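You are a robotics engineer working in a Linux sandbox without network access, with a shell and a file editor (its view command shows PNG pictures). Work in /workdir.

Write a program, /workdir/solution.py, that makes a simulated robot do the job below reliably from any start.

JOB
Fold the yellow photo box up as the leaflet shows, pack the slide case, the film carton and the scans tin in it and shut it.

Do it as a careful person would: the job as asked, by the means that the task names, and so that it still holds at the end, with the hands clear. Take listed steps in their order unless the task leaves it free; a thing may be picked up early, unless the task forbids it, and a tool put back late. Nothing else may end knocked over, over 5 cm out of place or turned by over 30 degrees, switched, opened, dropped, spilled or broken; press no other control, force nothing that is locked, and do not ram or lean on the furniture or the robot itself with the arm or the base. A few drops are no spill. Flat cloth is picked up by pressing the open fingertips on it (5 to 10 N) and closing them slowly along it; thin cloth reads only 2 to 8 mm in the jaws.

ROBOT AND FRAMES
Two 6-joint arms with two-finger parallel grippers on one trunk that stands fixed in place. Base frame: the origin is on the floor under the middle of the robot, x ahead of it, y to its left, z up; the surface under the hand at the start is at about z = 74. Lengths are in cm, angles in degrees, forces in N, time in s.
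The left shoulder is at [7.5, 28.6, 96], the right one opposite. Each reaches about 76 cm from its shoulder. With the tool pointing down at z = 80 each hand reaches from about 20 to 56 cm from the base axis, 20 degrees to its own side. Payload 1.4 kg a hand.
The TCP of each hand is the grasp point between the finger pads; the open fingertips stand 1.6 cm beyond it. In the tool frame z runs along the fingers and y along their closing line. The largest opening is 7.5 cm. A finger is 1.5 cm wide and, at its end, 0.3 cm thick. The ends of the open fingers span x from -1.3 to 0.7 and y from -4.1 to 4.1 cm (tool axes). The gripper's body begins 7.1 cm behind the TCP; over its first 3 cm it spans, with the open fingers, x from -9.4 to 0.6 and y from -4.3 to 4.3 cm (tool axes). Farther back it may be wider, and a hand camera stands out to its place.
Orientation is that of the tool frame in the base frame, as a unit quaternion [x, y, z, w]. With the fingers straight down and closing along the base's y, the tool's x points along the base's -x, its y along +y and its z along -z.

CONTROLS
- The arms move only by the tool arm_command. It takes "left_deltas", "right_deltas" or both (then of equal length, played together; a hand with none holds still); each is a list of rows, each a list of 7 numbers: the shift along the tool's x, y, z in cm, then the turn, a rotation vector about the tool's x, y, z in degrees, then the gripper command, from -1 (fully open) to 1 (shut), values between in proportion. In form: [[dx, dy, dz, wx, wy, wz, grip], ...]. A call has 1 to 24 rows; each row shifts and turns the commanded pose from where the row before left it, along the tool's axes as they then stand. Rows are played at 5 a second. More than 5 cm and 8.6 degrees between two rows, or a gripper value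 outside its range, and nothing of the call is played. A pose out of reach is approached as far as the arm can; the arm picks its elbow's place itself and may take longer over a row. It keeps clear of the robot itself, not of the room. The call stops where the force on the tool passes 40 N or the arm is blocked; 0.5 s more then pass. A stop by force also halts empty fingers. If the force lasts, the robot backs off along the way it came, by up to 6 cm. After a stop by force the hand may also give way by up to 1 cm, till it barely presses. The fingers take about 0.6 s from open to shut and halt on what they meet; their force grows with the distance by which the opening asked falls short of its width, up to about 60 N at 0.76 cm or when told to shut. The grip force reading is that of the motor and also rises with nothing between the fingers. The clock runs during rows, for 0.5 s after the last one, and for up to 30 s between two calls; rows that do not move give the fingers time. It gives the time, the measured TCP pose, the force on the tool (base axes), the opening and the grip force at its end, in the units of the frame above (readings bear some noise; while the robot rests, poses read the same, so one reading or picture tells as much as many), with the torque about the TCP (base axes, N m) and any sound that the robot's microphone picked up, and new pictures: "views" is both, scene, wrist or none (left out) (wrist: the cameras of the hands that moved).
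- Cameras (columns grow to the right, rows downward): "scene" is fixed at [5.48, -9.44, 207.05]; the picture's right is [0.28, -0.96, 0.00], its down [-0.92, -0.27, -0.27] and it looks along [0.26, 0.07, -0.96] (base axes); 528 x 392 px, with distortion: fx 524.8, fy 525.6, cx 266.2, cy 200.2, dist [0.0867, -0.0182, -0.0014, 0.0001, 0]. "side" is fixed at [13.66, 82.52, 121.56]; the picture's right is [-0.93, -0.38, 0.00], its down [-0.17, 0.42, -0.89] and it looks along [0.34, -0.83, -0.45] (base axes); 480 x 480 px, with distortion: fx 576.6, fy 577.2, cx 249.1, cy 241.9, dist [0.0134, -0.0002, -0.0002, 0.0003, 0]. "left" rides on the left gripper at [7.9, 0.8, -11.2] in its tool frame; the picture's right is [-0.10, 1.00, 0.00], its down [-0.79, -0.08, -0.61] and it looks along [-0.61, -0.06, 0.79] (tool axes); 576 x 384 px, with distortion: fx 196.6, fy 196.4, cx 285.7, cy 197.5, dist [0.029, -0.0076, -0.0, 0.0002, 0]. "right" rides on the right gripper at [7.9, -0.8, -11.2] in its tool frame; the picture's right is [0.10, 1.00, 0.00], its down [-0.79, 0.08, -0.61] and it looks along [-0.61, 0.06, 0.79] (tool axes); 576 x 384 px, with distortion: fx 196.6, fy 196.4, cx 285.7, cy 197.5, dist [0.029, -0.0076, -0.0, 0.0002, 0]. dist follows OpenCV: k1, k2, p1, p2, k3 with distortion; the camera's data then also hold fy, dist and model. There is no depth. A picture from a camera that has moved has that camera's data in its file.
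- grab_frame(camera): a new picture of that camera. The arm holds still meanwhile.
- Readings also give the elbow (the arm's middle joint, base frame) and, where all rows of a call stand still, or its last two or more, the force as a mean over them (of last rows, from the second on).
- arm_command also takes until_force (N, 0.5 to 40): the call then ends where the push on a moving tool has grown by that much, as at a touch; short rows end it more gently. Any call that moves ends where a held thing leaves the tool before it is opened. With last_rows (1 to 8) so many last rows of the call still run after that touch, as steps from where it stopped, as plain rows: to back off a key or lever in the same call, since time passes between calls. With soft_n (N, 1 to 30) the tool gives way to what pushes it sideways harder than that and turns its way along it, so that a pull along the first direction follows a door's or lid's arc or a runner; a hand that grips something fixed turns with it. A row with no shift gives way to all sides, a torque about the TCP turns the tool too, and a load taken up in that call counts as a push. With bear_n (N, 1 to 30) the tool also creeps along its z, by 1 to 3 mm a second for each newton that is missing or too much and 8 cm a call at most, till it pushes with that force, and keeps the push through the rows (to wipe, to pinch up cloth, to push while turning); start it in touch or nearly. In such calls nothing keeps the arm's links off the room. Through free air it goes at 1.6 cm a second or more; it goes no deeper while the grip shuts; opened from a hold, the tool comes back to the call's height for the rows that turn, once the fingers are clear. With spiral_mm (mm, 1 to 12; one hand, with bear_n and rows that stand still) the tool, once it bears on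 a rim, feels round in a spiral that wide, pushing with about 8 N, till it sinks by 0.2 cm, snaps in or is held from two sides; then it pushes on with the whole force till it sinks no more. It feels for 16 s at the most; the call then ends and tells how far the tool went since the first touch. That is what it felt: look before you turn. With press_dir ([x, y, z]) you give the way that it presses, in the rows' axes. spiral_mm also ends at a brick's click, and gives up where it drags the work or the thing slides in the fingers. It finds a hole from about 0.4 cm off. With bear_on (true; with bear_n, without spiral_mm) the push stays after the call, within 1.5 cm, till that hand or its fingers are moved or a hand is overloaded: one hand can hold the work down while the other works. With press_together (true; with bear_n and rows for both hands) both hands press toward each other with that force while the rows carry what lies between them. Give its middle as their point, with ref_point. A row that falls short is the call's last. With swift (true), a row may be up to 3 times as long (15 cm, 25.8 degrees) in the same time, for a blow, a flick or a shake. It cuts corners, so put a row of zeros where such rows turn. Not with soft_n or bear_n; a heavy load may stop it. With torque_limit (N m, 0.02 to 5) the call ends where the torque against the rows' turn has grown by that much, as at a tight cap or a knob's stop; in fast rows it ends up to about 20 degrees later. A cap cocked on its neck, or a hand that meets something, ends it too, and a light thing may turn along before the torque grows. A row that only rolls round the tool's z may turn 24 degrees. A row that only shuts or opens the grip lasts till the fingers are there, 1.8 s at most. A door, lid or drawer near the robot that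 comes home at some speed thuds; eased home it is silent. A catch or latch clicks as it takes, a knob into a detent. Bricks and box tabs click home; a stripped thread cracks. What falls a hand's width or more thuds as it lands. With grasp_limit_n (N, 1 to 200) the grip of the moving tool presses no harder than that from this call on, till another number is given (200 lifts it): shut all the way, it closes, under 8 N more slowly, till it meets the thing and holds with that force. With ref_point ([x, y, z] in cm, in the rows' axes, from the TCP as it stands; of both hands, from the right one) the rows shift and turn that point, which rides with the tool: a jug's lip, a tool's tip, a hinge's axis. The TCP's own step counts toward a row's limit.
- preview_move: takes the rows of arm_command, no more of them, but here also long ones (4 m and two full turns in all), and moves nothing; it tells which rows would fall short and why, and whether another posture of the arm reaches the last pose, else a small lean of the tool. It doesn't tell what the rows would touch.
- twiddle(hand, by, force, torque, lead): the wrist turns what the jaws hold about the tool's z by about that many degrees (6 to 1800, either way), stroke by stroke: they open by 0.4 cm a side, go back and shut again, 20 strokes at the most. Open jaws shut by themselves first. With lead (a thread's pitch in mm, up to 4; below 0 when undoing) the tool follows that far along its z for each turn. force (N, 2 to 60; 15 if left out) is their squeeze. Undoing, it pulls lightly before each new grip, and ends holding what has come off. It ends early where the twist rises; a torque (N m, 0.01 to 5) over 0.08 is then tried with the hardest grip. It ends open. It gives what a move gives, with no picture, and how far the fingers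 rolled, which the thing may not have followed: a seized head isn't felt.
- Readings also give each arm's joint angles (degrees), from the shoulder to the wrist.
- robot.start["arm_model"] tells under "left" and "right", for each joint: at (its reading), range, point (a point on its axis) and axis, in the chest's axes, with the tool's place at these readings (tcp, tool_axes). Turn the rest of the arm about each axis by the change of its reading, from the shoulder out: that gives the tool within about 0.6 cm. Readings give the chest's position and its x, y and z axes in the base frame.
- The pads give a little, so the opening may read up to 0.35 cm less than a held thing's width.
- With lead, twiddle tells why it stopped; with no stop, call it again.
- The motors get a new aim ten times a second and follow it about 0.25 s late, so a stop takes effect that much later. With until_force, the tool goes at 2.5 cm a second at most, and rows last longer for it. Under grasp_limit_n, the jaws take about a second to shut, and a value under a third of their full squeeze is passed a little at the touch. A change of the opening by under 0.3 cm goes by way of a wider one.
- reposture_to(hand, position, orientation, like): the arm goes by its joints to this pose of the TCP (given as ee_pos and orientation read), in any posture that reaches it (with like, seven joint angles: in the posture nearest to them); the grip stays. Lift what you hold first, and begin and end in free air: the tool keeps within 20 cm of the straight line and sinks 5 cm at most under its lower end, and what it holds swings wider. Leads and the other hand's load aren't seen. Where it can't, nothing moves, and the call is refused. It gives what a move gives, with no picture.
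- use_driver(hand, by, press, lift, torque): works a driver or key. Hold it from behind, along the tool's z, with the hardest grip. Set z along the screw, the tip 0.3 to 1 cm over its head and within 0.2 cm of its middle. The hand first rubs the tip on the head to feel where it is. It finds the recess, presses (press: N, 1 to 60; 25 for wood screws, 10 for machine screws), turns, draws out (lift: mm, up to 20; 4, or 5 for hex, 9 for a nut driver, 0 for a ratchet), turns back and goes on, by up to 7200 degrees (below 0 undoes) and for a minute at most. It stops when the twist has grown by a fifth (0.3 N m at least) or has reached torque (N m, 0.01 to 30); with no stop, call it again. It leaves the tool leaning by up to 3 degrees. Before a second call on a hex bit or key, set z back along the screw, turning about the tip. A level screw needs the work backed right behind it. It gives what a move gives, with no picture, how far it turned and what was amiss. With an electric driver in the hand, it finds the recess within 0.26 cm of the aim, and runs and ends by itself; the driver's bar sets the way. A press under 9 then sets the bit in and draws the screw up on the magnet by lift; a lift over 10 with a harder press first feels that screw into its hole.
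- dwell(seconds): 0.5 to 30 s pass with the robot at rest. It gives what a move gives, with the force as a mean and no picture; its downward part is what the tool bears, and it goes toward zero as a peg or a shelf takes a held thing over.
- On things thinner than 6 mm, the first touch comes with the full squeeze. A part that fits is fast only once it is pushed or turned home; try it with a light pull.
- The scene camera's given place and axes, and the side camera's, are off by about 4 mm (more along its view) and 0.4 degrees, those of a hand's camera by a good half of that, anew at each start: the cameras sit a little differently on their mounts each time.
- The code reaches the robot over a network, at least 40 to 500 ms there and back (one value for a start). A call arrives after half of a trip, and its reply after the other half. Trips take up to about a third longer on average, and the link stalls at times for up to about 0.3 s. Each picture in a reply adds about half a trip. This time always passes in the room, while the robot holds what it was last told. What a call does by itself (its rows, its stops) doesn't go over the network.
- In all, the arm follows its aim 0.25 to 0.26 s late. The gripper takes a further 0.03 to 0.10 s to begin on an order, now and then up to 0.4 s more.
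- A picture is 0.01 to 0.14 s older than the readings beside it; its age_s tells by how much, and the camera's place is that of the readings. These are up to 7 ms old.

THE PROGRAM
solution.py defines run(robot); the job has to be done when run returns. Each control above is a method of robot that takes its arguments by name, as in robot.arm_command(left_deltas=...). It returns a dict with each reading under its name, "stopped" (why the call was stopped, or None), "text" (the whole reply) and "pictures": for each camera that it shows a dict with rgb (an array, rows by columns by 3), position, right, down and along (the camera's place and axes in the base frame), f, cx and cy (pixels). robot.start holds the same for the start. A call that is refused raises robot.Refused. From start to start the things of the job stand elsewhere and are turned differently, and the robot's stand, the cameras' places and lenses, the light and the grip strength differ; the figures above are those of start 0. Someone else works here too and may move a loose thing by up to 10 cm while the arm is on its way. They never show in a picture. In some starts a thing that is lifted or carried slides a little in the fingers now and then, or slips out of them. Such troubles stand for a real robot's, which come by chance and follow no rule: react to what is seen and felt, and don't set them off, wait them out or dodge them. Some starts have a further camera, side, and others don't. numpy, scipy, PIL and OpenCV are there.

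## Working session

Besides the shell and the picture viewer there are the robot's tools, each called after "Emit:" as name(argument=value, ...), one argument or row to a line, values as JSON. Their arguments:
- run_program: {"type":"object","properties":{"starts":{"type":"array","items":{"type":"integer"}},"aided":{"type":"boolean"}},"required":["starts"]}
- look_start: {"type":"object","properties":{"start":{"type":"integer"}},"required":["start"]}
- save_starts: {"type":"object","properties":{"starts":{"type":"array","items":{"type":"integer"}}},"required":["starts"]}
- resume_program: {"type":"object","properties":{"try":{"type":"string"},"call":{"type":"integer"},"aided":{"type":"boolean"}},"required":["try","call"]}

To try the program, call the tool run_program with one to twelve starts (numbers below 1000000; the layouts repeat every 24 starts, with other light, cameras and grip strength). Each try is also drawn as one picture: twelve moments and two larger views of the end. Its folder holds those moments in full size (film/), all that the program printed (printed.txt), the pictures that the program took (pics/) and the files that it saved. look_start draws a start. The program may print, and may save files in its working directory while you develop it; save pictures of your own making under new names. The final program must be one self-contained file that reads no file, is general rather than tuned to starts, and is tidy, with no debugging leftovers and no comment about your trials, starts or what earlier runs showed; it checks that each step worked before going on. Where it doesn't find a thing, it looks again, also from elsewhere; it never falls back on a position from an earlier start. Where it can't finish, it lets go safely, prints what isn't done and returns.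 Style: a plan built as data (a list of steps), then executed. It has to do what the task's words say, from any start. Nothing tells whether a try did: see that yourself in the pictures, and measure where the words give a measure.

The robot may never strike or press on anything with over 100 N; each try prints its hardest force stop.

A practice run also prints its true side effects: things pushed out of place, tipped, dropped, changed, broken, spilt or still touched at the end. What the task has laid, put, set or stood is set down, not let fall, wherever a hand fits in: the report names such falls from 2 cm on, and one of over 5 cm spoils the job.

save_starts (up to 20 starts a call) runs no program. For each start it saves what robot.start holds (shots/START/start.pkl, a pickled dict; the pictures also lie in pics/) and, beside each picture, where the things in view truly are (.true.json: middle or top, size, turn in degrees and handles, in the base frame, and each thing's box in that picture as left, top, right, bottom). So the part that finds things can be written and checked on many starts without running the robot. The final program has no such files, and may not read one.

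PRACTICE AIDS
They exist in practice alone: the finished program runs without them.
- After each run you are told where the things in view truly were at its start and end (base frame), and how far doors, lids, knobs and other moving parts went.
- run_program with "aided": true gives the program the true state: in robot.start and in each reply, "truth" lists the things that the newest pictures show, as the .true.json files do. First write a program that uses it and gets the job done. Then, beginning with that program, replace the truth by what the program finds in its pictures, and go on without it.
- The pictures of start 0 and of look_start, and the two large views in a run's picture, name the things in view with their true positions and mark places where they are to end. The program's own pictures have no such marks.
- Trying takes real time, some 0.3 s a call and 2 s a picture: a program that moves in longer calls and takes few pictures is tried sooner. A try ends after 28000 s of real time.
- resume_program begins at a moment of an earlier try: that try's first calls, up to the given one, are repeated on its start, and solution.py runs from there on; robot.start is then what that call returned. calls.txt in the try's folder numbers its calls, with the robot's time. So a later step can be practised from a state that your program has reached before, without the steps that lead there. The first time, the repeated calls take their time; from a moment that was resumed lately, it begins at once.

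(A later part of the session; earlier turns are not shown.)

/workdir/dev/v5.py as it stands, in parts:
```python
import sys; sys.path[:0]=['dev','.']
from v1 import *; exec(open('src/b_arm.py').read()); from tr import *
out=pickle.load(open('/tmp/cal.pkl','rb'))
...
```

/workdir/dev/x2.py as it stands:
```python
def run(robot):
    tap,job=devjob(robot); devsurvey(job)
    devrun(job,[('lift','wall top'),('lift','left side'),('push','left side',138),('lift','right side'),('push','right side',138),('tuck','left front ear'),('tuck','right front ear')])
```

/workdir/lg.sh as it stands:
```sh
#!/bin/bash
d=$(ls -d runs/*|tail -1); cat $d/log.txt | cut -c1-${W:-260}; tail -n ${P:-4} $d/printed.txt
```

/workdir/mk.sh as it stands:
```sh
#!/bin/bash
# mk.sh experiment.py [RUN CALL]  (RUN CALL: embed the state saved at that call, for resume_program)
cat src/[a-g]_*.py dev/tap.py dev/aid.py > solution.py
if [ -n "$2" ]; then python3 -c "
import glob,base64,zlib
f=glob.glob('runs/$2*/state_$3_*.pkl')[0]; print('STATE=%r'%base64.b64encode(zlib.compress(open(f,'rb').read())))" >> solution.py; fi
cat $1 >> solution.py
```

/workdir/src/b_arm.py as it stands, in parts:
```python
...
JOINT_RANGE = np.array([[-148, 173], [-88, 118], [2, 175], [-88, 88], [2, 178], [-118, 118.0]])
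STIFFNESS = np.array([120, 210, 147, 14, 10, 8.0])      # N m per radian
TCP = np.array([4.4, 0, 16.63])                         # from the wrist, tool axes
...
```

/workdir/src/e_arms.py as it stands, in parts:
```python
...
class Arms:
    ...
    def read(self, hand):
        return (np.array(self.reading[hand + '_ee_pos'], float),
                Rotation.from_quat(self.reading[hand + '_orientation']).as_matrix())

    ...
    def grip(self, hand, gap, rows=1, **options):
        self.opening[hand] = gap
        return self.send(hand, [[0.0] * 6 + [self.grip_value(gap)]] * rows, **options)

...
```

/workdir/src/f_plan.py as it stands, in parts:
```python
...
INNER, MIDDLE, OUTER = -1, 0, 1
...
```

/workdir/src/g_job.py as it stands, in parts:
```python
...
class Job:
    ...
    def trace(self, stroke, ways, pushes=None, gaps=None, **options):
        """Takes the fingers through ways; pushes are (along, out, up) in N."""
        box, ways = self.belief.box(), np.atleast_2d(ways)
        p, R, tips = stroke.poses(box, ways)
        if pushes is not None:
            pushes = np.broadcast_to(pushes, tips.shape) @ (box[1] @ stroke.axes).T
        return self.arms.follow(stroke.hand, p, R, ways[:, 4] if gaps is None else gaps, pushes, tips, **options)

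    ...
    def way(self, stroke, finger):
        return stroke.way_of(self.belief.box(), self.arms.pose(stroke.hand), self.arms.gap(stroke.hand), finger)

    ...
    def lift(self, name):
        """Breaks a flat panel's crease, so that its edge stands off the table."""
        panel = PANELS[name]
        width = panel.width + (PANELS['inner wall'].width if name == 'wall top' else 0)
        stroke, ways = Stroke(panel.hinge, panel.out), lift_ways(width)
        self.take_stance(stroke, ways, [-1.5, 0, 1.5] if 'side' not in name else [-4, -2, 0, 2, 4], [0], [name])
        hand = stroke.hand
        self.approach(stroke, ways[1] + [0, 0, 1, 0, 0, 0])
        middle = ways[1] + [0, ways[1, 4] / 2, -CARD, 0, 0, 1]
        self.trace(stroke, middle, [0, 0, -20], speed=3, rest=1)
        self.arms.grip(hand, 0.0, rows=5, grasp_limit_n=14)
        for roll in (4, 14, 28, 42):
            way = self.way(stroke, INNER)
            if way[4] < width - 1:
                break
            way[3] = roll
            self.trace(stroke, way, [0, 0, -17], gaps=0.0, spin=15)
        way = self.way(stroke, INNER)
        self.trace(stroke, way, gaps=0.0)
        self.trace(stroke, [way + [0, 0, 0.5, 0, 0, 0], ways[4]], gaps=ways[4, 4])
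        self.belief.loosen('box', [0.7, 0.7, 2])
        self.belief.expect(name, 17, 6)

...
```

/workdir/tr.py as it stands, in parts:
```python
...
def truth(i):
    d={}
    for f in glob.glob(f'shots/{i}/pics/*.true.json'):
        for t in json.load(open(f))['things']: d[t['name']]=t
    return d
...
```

View /workdir/start0/pics/000_scene.png

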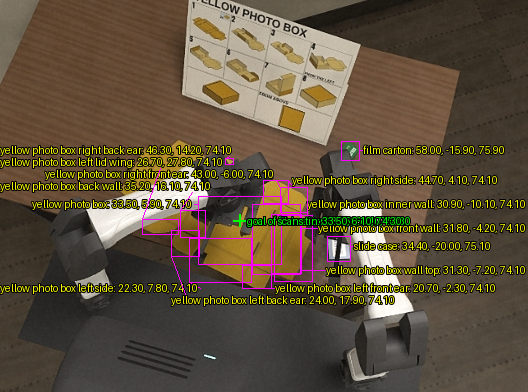

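```bash
cd /workdir; ./lg.sh; cat dev/fitk2.py; cat tr.py; ls runs/025*; python3 -c "
from tr import *
t=truth(21)
for k,v in t.items(): print(k,v)
" | cut -c1-330
```

```text
4 look scene moved [-0.3 -0.3 -1.1] play [0.0 0.0 0.0 0.0 0.0 0.0] 393 B=35.6,9.2,19
box [35.76  8.62 19.35] 0.8317047709295916 leaflet [56.67 16.   -5.33] 0.5969400351600987
== lift wall top t= 2.9
  plan 0.7 left [ 0. 18.  0.  1.] None 0.0s
6 l a0.1 I[-0.5 6.2] O[7.0 5.7] r-4 F[2.2 -5.9 -0.2] g7.5 
7 look left moved [0.1 0.2 0.1] play [-0.0 -0.0 -0.0 -0.0 0.0 -0.0] 143 
8 l a0.0 I[-0.7 1.4] O[6.8 0.9] r-4 F[1.7 -2.1 1.7] g7.5 
9 l a0.7 I[-1.4 -0.3] O[6.0 -1.0] r-5 F[2.0 -7.6 34.8] g7.4 
10 l a0.6 I[0.1 -0.5] O[5.8 -0.9] r-4 F[-0.5 2.3 34.2] g5.8 9N B=35.7,8.9,19
11 l a0.6 I[0.0 -0.5] O[5.5 -0.2] r3 F[0.4 0.6 32.5] g5.5 15N WT=3 IW=5
12 l a0.7 I[-0.1 -0.5] O[5.3 0.8] r14 F[1.4 -1.8 33.9] g5.5 13N WT=8 IW=10
13 l a0.9 I[-0.1 -0.7] O[4.5 1.9] r28 F[0.6 -8.0 35.1] g5.3 14N IW=26
14 l a0.8 I[-0.1 -0.7] O[3.6 2.9] r43 F[2.2 -8.4 28.8] g5.1 14N WT=5 IW=46
15 l a0.4 I[1.5 1.0] O[3.9 3.5] r46 F[-0.4 0.1 -0.8] g3.5 !stopped in row 5 (left hand): the held thing left the tool; the commanded pose is now the measured one WT=0 IW=20
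16 l a-0.1 I[-1.0 4.0] O[4.5 9.0] r42 F[-0.5 1.2 -2.2] g7.5 B=35.4,9.8,19
  File "solution.py", line 1079, in dump
    open(f'state_{r.n}_{tag.replace(" ","_")}.pkl','wb').write(pickle.dumps(job)); job.robot=job.arms.robot=r; job.arms.reading=a; r.save()
                                                               ~~~~~~~~~~~~^^^^^
_pickle.PicklingError: Can't pickle <class '<run_path>.Job'>: import of module '<run_path>' failed
import sys,glob,pickle
for f in sorted(glob.glob('src/[a-b]_*.py')): exec(open(f).read())
np.set_printoptions(suppress=True,precision=2,linewidth=200)
for d in sys.argv[1:]:
  rec=pickle.load(open(d+'/rec.pkl','rb')); aim={}; D={'left':[],'right':[]}
  for (name,k),r in rec:
    if name=='reposture_to': aim[k['hand']]=(np.array(k['position']),Rotation.from_quat(k['orientation']).as_matrix())
    if name=='arm_command':
        h='left' if 'left_deltas' in k else 'right'
        if h not in aim: continue
        p,R=aim[h]
        for row in k[h+'_deltas']: p=p+R@row[:3]; R=R@turn(row[3:6])
        aim[h]=(p,R)
        if r['stopped'] or 'bear_n' in k: del aim[h]; continue
        q=joints_for(h,np.array(r[h+'_ee_pos']),Rotation.from_quat(r[h+'_orientation']).as_matrix())[0]; qc=joints_for(h,p,R)[0]; P,A,_=chain(h,q); F=np.array(r[h+'_contact_force']); T=np.array(r[h+'_wrist_torque'])
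        tau=-((np.cross((P[6]-P[:6])/100,F)+T)*A).sum(1); D[h].append((qc-q,tau))
        if len(sys.argv)==2 and norm(F)>10: print(F,T,'dq',qc-q,'tau',tau)
  for h,v in D.items():
    if len(v)>3: dq,tau=np.array(v).transpose(1,0,2); dq=np.radians(dq); print(d,h,len(v),(dq*tau).sum(0)/(dq*dq).sum(0),(tau*tau).sum(0)/(dq*tau).sum(0))
import json,glob,pickle
def truth(i):
    d={}
    for f in glob.glob(f'shots/{i}/pics/*.true.json'):
        for t in json.load(open(f))['things']: d[t['name']]=t
    return d
def L(i): return pickle.load(open(f'shots/{i}/start.pkl','rb'))
calls.txt
film
film.png
log.txt
pics
printed.txt
rec.pkl
solution.py
state_16_lift_wall_top.pkl
yellow photo box {'name': 'yellow photo box', 'centre': [35.6, 9.2, 74.1], 'size': [17.3, 15.3, 0.3], 'yaw': 19.0, 'tilt': 0, 'foot_top_z': [74.0, 74.3], 'box': [271, 82, 383, 198]}
slide case {'name': 'slide case', 'centre': [28.1, -32.3, 75.1], 'size': [7.5, 5.5, 2.2], 'yaw': -27.0, 'tilt': 0, 'foot_top_z': [74.0, 76.2], 'box': [67, 113, 121, 165]}
yellow photo box inside {'name': 'yellow photo box inside', 'top': [35.5, 9.4, 74.3], 'size': [14.6, 11.6], 'yaw': 19.0}
film carton {'name': 'film carton', 'centre': [49.0, -25.3, 75.9], 'size': [6.0, 3.8, 3.8], 'yaw': -38.0, 'tilt': 0, 'foot_top_z': [74.0, 77.8], 'box': [170, 206, 199, 234]}
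scans tin {'name': 'scans tin', 'centre': [33.6, -20.2, 74.9], 'size': [5.0, 5.0, 1.9], 'yaw': 90.0, 'tilt': 0, 'foot_top_z': [74.0, 75.9], 'box': [159, 146, 190, 174]}
yellow photo box left side {'name': 'yellow photo box left side', 'centre': [24.9, 5.6, 74.1], 'moves': 'turns', 'axis': [-0.32, 0.95, 0.0], 'pivot': [27.4, 6.4, 74.1], 'now': -0.0, 'shut_open': [90.0, 0.0], 'box': [256, 42, 359, 127]}
yellow photo box left front ear {'name': 'yellow photo box left front ear', 'centre': [28.2, -4.1, 74.1], 'handles': [[29.9, -5.9, 74.1]], 'moves': 'turns', 'axis': [-0.95, -0.32, 0.0], 'pivot': [27.2, -1.4, 74.1], 'now': -0.0, 'shut_open': [90.0, 0.0], 'box': [230, 98, 272, 140]}
yellow photo box front wall {'name': 'yellow photo box front wall', 'centre': [38.9, -0.5, 74.1], 'moves': 'turns', 'axis': [-0.95, -0.32, 0.0], 'pivot': [38.1, 2.0, 74.1], 'now': -0.0, 'shut_open': [90.0, 0.0], 'box': [245, 128, 309, 206]}
yellow photo box left back ear {'name': 'yellow photo box left back ear', 'centre': [21.6, 15.3, 74.1], 'handles': [[21.8, 17.8, 74.1]], 'moves': 'turns', 'axis': [0.95, 0.32, 0.0], 'pivot': [22.5, 12.5, 74.1], 'now': 0.0, 'shut_open': [90.0, 0.0], 'box': [350, 26, 402, 81]}
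yellow photo box wall top {'name': 'yellow photo box wall top', 'centre': [39.9, -3.3, 74.1], 'moves': 'turns', 'axis': [-0.95, -0.32, 0.0], 'pivot': [39.8, -3.0, 74.1], 'now': -0.0, 'shut_open': [90.0, 0.0], 'box': [243, 142, 287, 206]}
yellow photo box inner wall {'name': 'yellow photo box inner wall', 'centre': [40.9, -6.1, 74.1], 'handles': [[41.4, -7.8, 74.1]], 'moves': 'turns', 'axis': [-0.95, -0.32, 0.0], 'pivot': [40.0, -3.7, 74.1], 'now': -0.0, 'shut_open': [90.0, 0.0], 'box': [222, 143, 285, 212]}
yellow photo box back wall {'name': 'yellow photo box back wall', 'centre': [32.2, 19.0, 74.1], 'moves': 'turns', 'axis': [0.95, 0.32, 0.0], 'pivot': [33.1, 16.5, 74.1], 'now': -0.0, 'shut_open': [90.0, 0.0], 'box': [360, 62, 413, 173]}
yellow photo box right side {'name': 'yellow photo box right side', 'centre': [46.3, 12.9, 74.1], 'moves': 'turns', 'axis': [0.32, -0.95, 0.0], 'pivot': [43.8, 12.1, 74.1], 'now': -0.0, 'shut_open': [90.0, 0.0], 'box': [311, 174, 384, 214]}
yellow photo box right front ear {'name': 'yellow photo box right front ear', 'centre': [49.6, 3.2, 74.1], 'handles': [[49.9, 0.9, 74.1]], 'moves': 'turns', 'axis': [-0.95, -0.32, 0.0], 'pivot': [48.7, 6.0, 74.1], 'now': -0.0, 'shut_open': [90.0, 0.0], 'box': [287, 198, 319, 219]}
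yellow photo box left lid wing {'name': 'yellow photo box left lid wing', 'centre': [19.3, 25.3, 74.1], 'handles': [[17.3, 25.9, 74.1]], 'moves': 'turns', 'axis': [-0.32, 0.95, 0.0], 'pivot': [21.3, 25.6, 74.1], 'now': 0.0, 'shut_open': [90.0, 0.0], 'box': [404, -2, 524, 63]}
yellow photo box lid {'name': 'yellow photo box lid', 'centre': [29.1, 28.3, 74.1], 'moves': 'turns', 'axis': [0.95, 0.32, 0.0], 'pivot': [31.4, 21.5, 74.1], 'now': 0.0, 'shut_open': [90.0, 0.0], 'box': [399, 0, 532, 161]}
```

```bash
cd /workdir; python3 dev/fitk2.py runs/025*; ls runs | tail -32 | tr '\n' ' '; cat dev/fitk.py; cat dev/cam.py; cat dev/mont.py
```

```text
[-4.4  6.5 34.8] [-1.3  -0.45 -0.02] dq [ 0.2   2.54  1.04 -2.06 -0.48  0.42] tau [ 0.64 16.02  6.74 -1.23  0.02  0.16]
[ 1.2 -2.  34.2] [0.19 0.15 0.17] dq [ 0.22  2.57  0.83 -0.48 -0.11  0.31] tau [-0.09 16.56  8.42 -0.05 -0.22 -0.06]
[-0.2 -0.7 32.5] [0.86 0.3  0.19] dq [-0.07  1.71  2.03 -1.47 -3.06  0.39] tau [-0.12 14.64  7.42 -0.08 -0.49  0.02]
[-1.9  1.2 33.9] [0.82 0.28 0.23] dq [-0.2   2.14  1.26  2.57 -1.67 -1.3 ] tau [-0.03 14.68  7.55  0.78 -0.12 -0.19]
[-3.2  7.4 35.1] [0.8  0.27 0.01] dq [ 0.02  1.95  1.3   6.69  0.93 -1.14] tau [ 1.39 13.98  6.31  1.54  0.06 -0.13]
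[-4.9  7.2 28.8] [0.47 0.1  0.  ] dq [ 0.02  1.66  0.57 12.4   1.91 -2.65] tau [ 0.74 11.02  4.33  2.62  0.66 -0.38]
runs/025_start21 left 8 [ 59.48 390.95 275.99  13.04  10.3    8.69] [1065.91  395.27  344.35   16.74   14.07   11.4 ]
003_start0 004_start9 005_start9 006_start9 007_start9 008_start9 009_start9 010_start9 011_start4 012_start4 013_start4 014_start4 015_start4 016_start4 017_start4 018_start4 019_start4 020_start4 021_start4 022_start4 023_start4 024_start12 024_start13 024_start21 025_start21 import sys; sys.path.insert(0,'dev'); from kin import *
D=[];T=[]
for f in sys.argv[1:]:
  for h,(p,R),r in pickle.load(open(f,'rb')):
    if h!='left' or r.get('stopped') or 'out of reach' in r['text']: continue
    qc,_=ik(h,p,R); pm=np.array(r[h+'_ee_pos']); Rm=Rot.from_quat(r[h+'_orientation']).as_matrix(); qm,_=ik(h,pm,Rm)
    tau=jac(h,qm).T@np.r_[r[h+'_contact_force'],r[h+'_wrist_torque']]
    D.append(qm-qc); T.append(tau)
D=np.array(D);T=np.array(T)
for j in range(6):
    A=np.c_[np.radians(D[:,j]),np.ones(len(D))]; c=np.linalg.lstsq(A,T[:,j],rcond=None)[0]
    print(j+1,'K %.1f off %.2f res %.2f'%(c[0],c[1],np.std(A@c-T[:,j])),'dq range',D[:,j].min().round(2),D[:,j].max().round(2),'tau',T[:,j].min().round(2),T[:,j].max().round(2))

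import numpy as np, cv2, json
def project(cam,P):
    P=np.asarray(P,float); d=P-np.asarray(cam['position'])
    x=d@np.asarray(cam['right']); y=d@np.asarray(cam['down']); z=d@np.asarray(cam['along'])
    z=np.where(z<1e-3,np.nan,z)
    x=x/z;y=y/z; k1,k2,p1,p2,k3=cam['dist']; r2=x*x+y*y
    r2=np.where(r2>4.5,np.nan,r2)
    s=1+k1*r2+k2*r2*r2+k3*r2**3
    xd=x*s+2*p1*x*y+p2*(r2+2*x*x); yd=y*s+p1*(r2+2*y*y)+2*p2*x*y
    return np.stack([cam['f']*xd+cam['cx'],cam['fy']*yd+cam['cy']],-1)
def ortho(cam,x0,x1,y0,y1,res,z=74.0):
    xs=np.arange(x1,x0,-res); ys=np.arange(y1,y0,-res)
    X,Y=np.meshgrid(xs,ys,indexing='ij')
    uv=np.nan_to_num(project(cam,np.stack([X,Y,np.full_like(X,z)],-1)),nan=-10).astype(np.float32)
    return cv2.remap(cam['rgb'],uv[...,0],uv[...,1],cv2.INTER_LINEAR)
def load(p):
    c=json.load(open(p+'.json')); c['rgb']=cv2.imread(p+'.png')[...,::-1].copy(); return c
import sys,cv2,numpy as np
# mont.py out cols scale files...
out,cols,sc=sys.argv[1],int(sys.argv[2]),float(sys.argv[3])
ims=[]
for f in sys.argv[4:]:
    crop=None
    if ':' in f: f,c=f.split(':'); crop=[int(x) for x in c.split(',')]
    m=cv2.imread(f)
    if crop: m=m[crop[1]:crop[3],crop[0]:crop[2]]
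    m=cv2.resize(m,None,fx=sc,fy=sc,interpolation=cv2.INTER_CUBIC if sc>1 else cv2.INTER_AREA)
    cv2.putText(m,f.split('/')[-1][:-4],(3,12),0,.45,(255,255,255),1)
    ims.append(m)
H=max(m.shape[0] for m in ims);W=max(m.shape[1] for m in ims)
rows=(len(ims)+cols-1)//cols
M=np.zeros((rows*H,cols*W,3),np.uint8)
for i,m in enumerate(ims): M[i//cols*H:i//cols*H+m.shape[0],i%cols*W:i%cols*W+m.shape[1]]=m
cv2.imwrite(out,M)
```

```bash
cd /workdir; python3 - <<'E'
import re
s=open('src/b_arm.py').read(); s=s.replace("[120, 210, 147, 14, 10, 8.0])      ","[200, 380, 290, 14, 11, 9.0])      "); open('src/b_arm.py','w').write(s)
s=open('src/g_job.py').read()
s=s.replace("""        way = self.way(stroke, INNER)
        self.trace(stroke, way, gaps=0.0)
        self.trace(stroke, [way + [0, 0, 0.5, 0, 0, 0], ways[4]], gaps=ways[4, 4])
""","""        self.arms.grip(hand, width + 0.8, rows=2)
        self.trace(stroke, [self.way(stroke, INNER) + [0, 0, 0.5, 0, 0, 0], ways[4]])
""")
open('src/g_job.py','w').write(s)
E
./mk.sh dev/x2.py; python3 dry.py 21 20
```

```text
== lift wall top t= 0.0
  plan 0.7 right [1.5 9.  0.  1. ] None 0.0s
== lift left side t= 10.600000000000001
  plan 0.2 left [0. 9. 0. 1.] None 0.0s
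== push left side 138 t= 20.1
  plan 3.3 right [ -5. -27.   8.   0.] ('[4.3 6.4 1.8]', '[0.10 -0.22 -0.97]') 4.0s
== lift right side t= 35.3
  plan 0.0 left [0. 0. 0. 0.] None 0.0s
== push right side 138 t= 46.099999999999994
  plan 1.4 left [0. 0. 8. 0.] ('[-4.9 6.1 1.8]', '[0.23 -0.09 -0.97]') 1.1s
== tuck left front ear t= 62.4
  plan 0.2 right [0. 0. 0. 0.] ('[4.6 0.4 1.8]', '[-0.09 -0.23 -0.97]') 0.7s
== tuck right front ear t= 77.50000000000001
  plan 2.2 left [  0. -27.  10.   0.] ('[-4.6 4.6 1.8]', '[0.09 0.23 -0.97]') 0.2s
dry ok
```

Emit:
run_program(
  starts=[21],
  aided=true,
)

```text
start 21: the program ran to its end; ended at 134 s after 72 calls; force stops 0; side effects: none; picture: runs/026_start21/film.png
truly, at the start (base frame, cm): yellow photo box middle [35.6, 9.2, 74.1], turned 19.0 degrees; slide case middle [28.1, -32.3, 75.1], turned -27.0 degrees; yellow photo box inside top [35.5, 9.4, 74.3], turned 19.0 degrees; film carton middle [49.0, -25.3, 75.9], turned -38.0 degrees; scans tin middle [33.6, -20.2, 74.9], turned 90.0 degrees; yellow photo box left side middle [24.9, 5.6, 74.1], turned to -0.0 degrees (shut 90.0, open 0.0); yellow photo box left front ear middle [28.2, -4.1, 74.1], turned to -0.0 degrees (shut 90.0, open 0.0); yellow photo box front wall middle [38.9, -0.5, 74.1], turned to -0.0 degrees (shut 90.0, open 0.0); yellow photo box left back ear middle [21.6, 15.3, 74.1], turned to 0.0 degrees (shut 90.0, open 0.0); yellow photo box wall top middle [39.9, -3.3, 74.1], turned to -0.0 degrees (shut 90.0, open 0.0); yellow photo box inner wall middle [40.9, -6.1, 74.1], turned to -0.0 degrees (shut 90.0, open 0.0); yellow photo box back wall middle [32.2, 19.0, 74.1], turned to -0.0 degrees (shut 90.0, open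 0.0); yellow photo box right side middle [46.3, 12.9, 74.1], turned to -0.0 degrees (shut 90.0, open 0.0); yellow photo box right front ear middle [49.6, 3.2, 74.1], turned to -0.0 degrees (shut 90.0, open 0.0); yellow photo box left lid wing middle [19.3, 25.3, 74.1], turned to 0.0 degrees (shut 90.0, open 0.0); yellow photo box lid middle [29.1, 28.3, 74.1], turned to 0.0 degrees (shut 90.0, open 0.0)
truly, at the end (base frame, cm): yellow photo box middle [37.5, 9.1, 74.1], turned 26.0 degrees; slide case middle [28.1, -32.3, 75.1], turned -27.0 degrees; yellow photo box inside top [37.4, 9.3, 74.3], turned 26.0 degrees; film carton middle [49.0, -25.3, 75.9], turned -38.0 degrees; scans tin middle [33.6, -20.2, 74.9], turned 90.0 degrees; yellow photo box right side middle [46.1, 13.3, 76.7], turned to 70.1 degrees (shut 90.0, open 0.0); yellow photo box right back ear middle [41.7, 22.5, 76.6], turned to -1.0 degrees (shut 90.0, open 0.0); yellow photo box left front ear middle [31.9, -5.0, 74.9], turned to 0.0 degrees (shut 90.0, open 0.0); yellow photo box left side middle [27.4, 4.2, 74.9], turned to 16.9 degrees (shut 90.0, open 0.0); yellow photo box front wall middle [42.0, -0.2, 74.2], turned to 0.1 degrees (shut 90.0, open 0.0); yellow photo box wall top middle [43.3, -2.9, 74.2], turned to 0.1 degrees (shut 90.0, open 0.0); yellow photo box inner wall middle [44.6, -5.4, 74.9], turned to 15.4 degrees (shut 90.0, open 0.0); yellow photo box back wall middle [33.0, 18.4, 74.2], turned to 0.0 degrees (shut 90.0, open 0.0); yellow photo box right front ear middle [50.6, 4.1, 76.6], turned to -1.0 degrees (shut 90.0, open 0.0); yellow photo box left back ear middle [23.0, 13.5, 74.9], turned to 0.3 degrees (shut 90.0, open 0.0); yellow photo box right lid wing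 middle [37.8, 32.0, 74.2], turned to 0.1 degrees (shut 90.0, open 0.0)
truly, parts that move: yellow photo box left side turns from 90 (shut) to 0 (open) degrees: -0 at the start, -0 to 28.5 on the way, 16.9 at the end; yellow photo box left front ear turns from 90 (shut) to 0 (open) degrees: -0 at the start, -0 to -0 on the way, 0 at the end; yellow photo box front wall turns from 90 (shut) to 0 (open) degrees: -0 at the start, -0.3 to 0.2 on the way, 0.1 at the end; yellow photo box left back ear turns from 90 (shut) to 0 (open) degrees: 0 at the start, 0 to 0.3 on the way, 0.3 at the end; yellow photo box wall top turns from 90 (shut) to 0 (open) degrees: -0 at the start, -1 to 4.9 on the way, 0.1 at the end; yellow photo box inner wall turns from 90 (shut) to 0 (open) degrees: -0 at the start, -0 to 40.6 on the way, 15.4 at the end; yellow photo box back wall turns from 90 (shut) to 0 (open) degrees: -0 at the start, -0 to 0.9 on the way, 0 at the end; yellow photo box right side turns from 90 (shut) to 0 (open) degrees: -0 at the start, -0 to 137 on the way, 70.1 at the end
```

```bash
cd /workdir; W=200 ./lg.sh
```

```text
4 look scene moved [-0.3 -0.3 -1.1] play [0.0 0.0 0.0 0.0 0.0 0.0] 394 B=35.6,9.2,19
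box [35.76  8.62 19.35] 0.8321723764285792 leaflet [56.67 16.   -5.33] 0.5964512393144624
== lift wall top t= 2.9
  plan 0.7 left [ 0. 18.  0.  1.] None 0.0s
6 l a0.1 I[-0.6 6.1] O[6.9 5.7] r-4 F[2.2 -5.8 -0.2] g7.5 
7 look left moved [0.1 0.2 0.1] play [-0.0 -0.0 -0.0 -0.0 0.0 -0.0] 143 
8 l a0.1 I[-0.8 1.3] O[6.7 0.8] r-4 F[2.0 -3.1 1.7] g7.5 
9 l a0.5 I[-0.9 0.4] O[6.5 -0.2] r-5 F[0.7 -3.3 25.6] g7.4 
10 l a0.4 I[1.0 0.1] O[6.0 -0.1] r-3 F[-0.4 1.5 23.4] g5.0 12N B=35.8,8.8,19
11 l a0.3 I[1.2 0.3] O[6.1 0.7] r4 F[-0.6 0.7 21.3] g5.0 9N IW=7
12 l a0.4 I[1.2 0.4] O[5.9 1.6] r14 F[-0.1 0.7 18.8] g4.9 14N WT=4 IW=13
13 l a0.4 I[0.9 0.3] O[5.2 2.5] r27 F[-1.5 -0.9 17.2] g4.8 10N WT=5 IW=27
14 l a0.3 I[0.7 0.2] O[4.2 3.3] r42 F[-0.1 1.7 13.9] g4.7 11N IW=41
15 l a0.4 I[0.6 0.0] O[5.3 4.5] r43 F[-0.5 1.3 14.9] g6.5 WT=-1 IW=16 B=35.7,8.8,19
16 l a-0.1 I[-0.9 4.2] O[4.6 9.3] r42 F[-1.8 3.4 -1.8] g7.5 WT=0
== lift left side t= 26.1
  plan 0.3 left [0. 0. 0. 1.] None 0.0s
19 l a-0.2 I[-0.7 5.9] O[6.4 5.5] r-4 F[1.4 0.3 0.1] g7.1 
20 look left moved [-0.1 -0.0 -0.1] play [0.0 0.0 0.0 -0.0 0.0 0.0] 165 
21 l a-0.1 I[-0.5 1.2] O[6.5 0.8] r-4 F[-0.5 -0.0 0.6] g7.1 
22 l a-0.0 I[-0.8 1.3] O[6.3 0.7] r-4 F[2.9 -0.9 0.8] g7.1 
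23 l a0.0 I[-0.5 0.3] O[6.5 -0.1] r-3 F[0.2 -2.8 29.0] g7.0 
24 l a0.1 I[0.7 0.2] O[6.1 -0.1] r-3 F[0.4 0.7 29.1] g5.5 11N B=35.1,8.6,19
25 l a-0.0 I[0.6 0.3] O[6.0 0.7] r4 F[0.2 2.3 20.0] g5.5 9N LS=7
26 l a-0.1 I[0.6 0.4] O[5.8 1.6] r14 F[-0.3 2.2 21.0] g5.3 13N LS=17
27 l a-0.2 I[1.0 0.5] O[4.3 2.2] r28 F[0.4 -1.0 15.9] g3.8 LS=8 B=35.2,8.6,19
28 l a-0.1 I[0.9 0.4] O[6.1 3.4] r30 F[-0.2 2.4 20.2] g6.0 B=35.1,8.6,19
29 l a-0.2 I[-1.4 3.8] O[3.9 8.4] r41 F[2.2 2.2 0.2] g7.0 B=35.5,8.6,19
== push left side 138 t= 49.3
  plan 3.8 right [ -5. -27.   8.   0.] ('[-0.4 6.1 1.8]', '[0.23 -0.08 -0.97]') 3.1s
30 l [-10.25 0.19 6.32] F[-1.3 1.7 0.2] g0.0 24N 
32 l [-0.55 6.41 0.35] F[-1.8 2.2 12.9] g0.0 24N 
33 l [-0.62 6.36 0.32] F[-1.6 3.1 17.8] g0.0 24N 
35 r a-0.2 I[0.6 6.1] O[6.1 5.6] r-14 F[-0.6 1.1 1.2] g5.5 
36 look right moved [-0.3 0.2 0.7] play [0.0 -0.0 -0.0 0.0 0.0 -0.0] 187 
37 r a-0.2 I[0.4 1.0] O[5.9 0.4] r-14 F[-0.7 0.1 1.4] g5.5 
38 r a0.1 I[0.4 1.1] O[5.9 0.4] r-14 F[-0.9 1.7 1.5] g5.5 
39 r a-0.5 I[-2.1 3.0] O[3.4 2.7] r-11 F[-3.2 7.5 -0.7] g5.5 2N LS=28 RBE=1 BW=1 B=36.3,8.7,22,z74.3,t1
40 r a-0.2 I[-5.8 4.1] O[-0.2 4.2] r-7 F[-1.4 1.8 1.7] g5.5 LS=17 IW=15 BW=0 B=37.2,8.9,25
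41 r a-0.0 I[-9.2 3.0] O[-3.7 3.5] r-4 F[-0.2 2.9 0.7] g5.5 
42 r a0.1 I[-3.2 8.7] O[2.3 8.9] r-6 F[-0.1 1.0 -2.5] g5.5 B=37.2,8.8,25
43 l [0.33 5.44 8.92] F[-0.0 -0.3 -2.0] g0.0 25N 
== lift right side t= 78.0
  plan 0.0 left [0. 0. 0. 0.] None 0.0s
46 l a0.1 I[-0.6 6.1] O[6.4 5.6] r-3 F[0.6 1.0 0.1] g7.0 
47 look left moved [1.1 -0.1 4.2] play [-0.1 0.0 -0.0 -0.0 0.0 -0.2] 149 
48 l a-0.0 I[-0.5 1.1] O[6.5 0.7] r-4 F[-3.6 -3.6 0.7] g7.0 
49 l a0.2 I[-0.5 1.2] O[6.4 0.8] r-3 F[-2.0 -1.5 0.7] g7.0 
50 l a0.1 I[-0.7 1.2] O[6.3 0.8] r-4 F[1.2 1.7 0.2] g7.0 
51 l a0.1 I[-0.7 0.2] O[6.3 -0.2] r-4 F[-0.8 -4.8 23.2] g7.0 
52 l a0.2 I[0.3 0.1] O[5.8 -0.2] r-3 F[1.8 1.2 23.3] g5.6 11N B=37.7,9.1,25
53 l a0.2 I[0.2 0.2] O[5.8 0.5] r4 F[1.8 1.6 18.6] g5.5 10N RS=8
54 l a0.3 I[0.3 0.2] O[5.6 1.5] r14 F[-0.2 1.4 17.3] g5.5 11N RS=18
55 l a0.4 I[0.7 0.2] O[3.0 1.4] r26 F[-0.4 -0.5 11.7] g2.5 RS=8 B=37.8,9.0,25
56 l a0.5 I[0.6 0.2] O[5.8 3.2] r30 F[-0.1 3.5 16.3] g6.0 B=37.9,9.0,25
57 l a0.1 I[-1.2 3.7] O[4.0 8.4] r41 F[2.9 1.6 -1.3] g7.0 B=37.7,8.9,24
== push right side 138 t= 104.5
  plan 2.8 left [ -2.5 -18.   -8.    0. ] ('[-4.9 -6.1 1.8]', '[0.23 0.09 -0.97]') 2.3s
59 r [-31.73 -43.18 20.95] F[-0.0 0.9 0.2] g0.0 28N 
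61 r [-4.61 -5.97 0.22] F[-0.3 0.1 1.2] g0.0 28N 
62 r [-4.52 -5.74 -0.09] F[-2.2 -3.0 11.0] g0.0 28N 
64 l a-0.0 I[0.9 7.6] O[6.1 5.6] r-14 F[0.4 0.2 0.3] g5.5 B=37.7,9.0,24
65 look left moved [0.4 0.0 0.1] play [-0.0 0.0 -0.0 0.0 -0.1 -0.0] 121 
66 l a0.0 I[1.1 2.5] O[6.2 0.5] r-14 F[-1.9 -4.2 2.6] g5.5 
67 l a-0.3 I[-1.3 4.3] O[4.0 2.6] r-10 F[-0.9 10.4 -0.9] g5.5 3N RS=35 B=37.5,9.1,26
68 l a-0.1 I[-4.8 5.2] O[0.6 4.0] r-5 F[1.4 5.3 -0.8] g5.5 2N RS=81
69 l a-0.1 I[-7.5 4.2] O[-2.0 3.5] r1 F[1.7 6.2 -0.2] g5.5 RS=122
70 l a-0.1 I[-8.3 3.0] O[-2.8 2.8] r6 F[0.3 4.8 6.6] g5.5 RS=137 RFE=-4 RBE=-4
71 l a-0.1 I[-3.1 10.0] O[2.2 8.7] r-6 F[0.9 0.5 -1.6] g5.5 RS=70 RFE=-1 RBE=-1
72 r [-4.19 -5.48 8.17] F[0.5 0.1 -1.2] g0.0 29N 
== tuck left front ear t= 134.1
  plan inf None None None 0.0s
Traceback (most recent call last):
  File "solution.py", line 1090, in devrun
    log('==',*st,'t=',job.arms.reading['time_s']); getattr(job,st[0])(*st[1:]); job.stroke=None
                                                   ~~~~~~~~~~~~~~~~~~^^^^^^^^^
  File "solution.py", line 968, in tuck
    self.take_stance(stroke, ways, [0], [-10, 0, 10, 20], [name, PANELS[name].parent], spots)
    ~~~~~~~~~~~~~~~~^^^^^^^^^^^^^^^^^^^^^^^^^^^^^^^^^^^^^^^^^^^^^^^^^^^^^^^^^^^^^^^^^^^^^^^^^
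  File "solution.py", line 1063, in take_stance
    s.stroke=stroke; return ts(s,stroke,*a,**k)
                            ~~^^^^^^^^^^^^^^^^^
  File "solution.py", line 878, in take_stance
    raise Failed('out of reach')
<run_path>.Failed: out of reach
```

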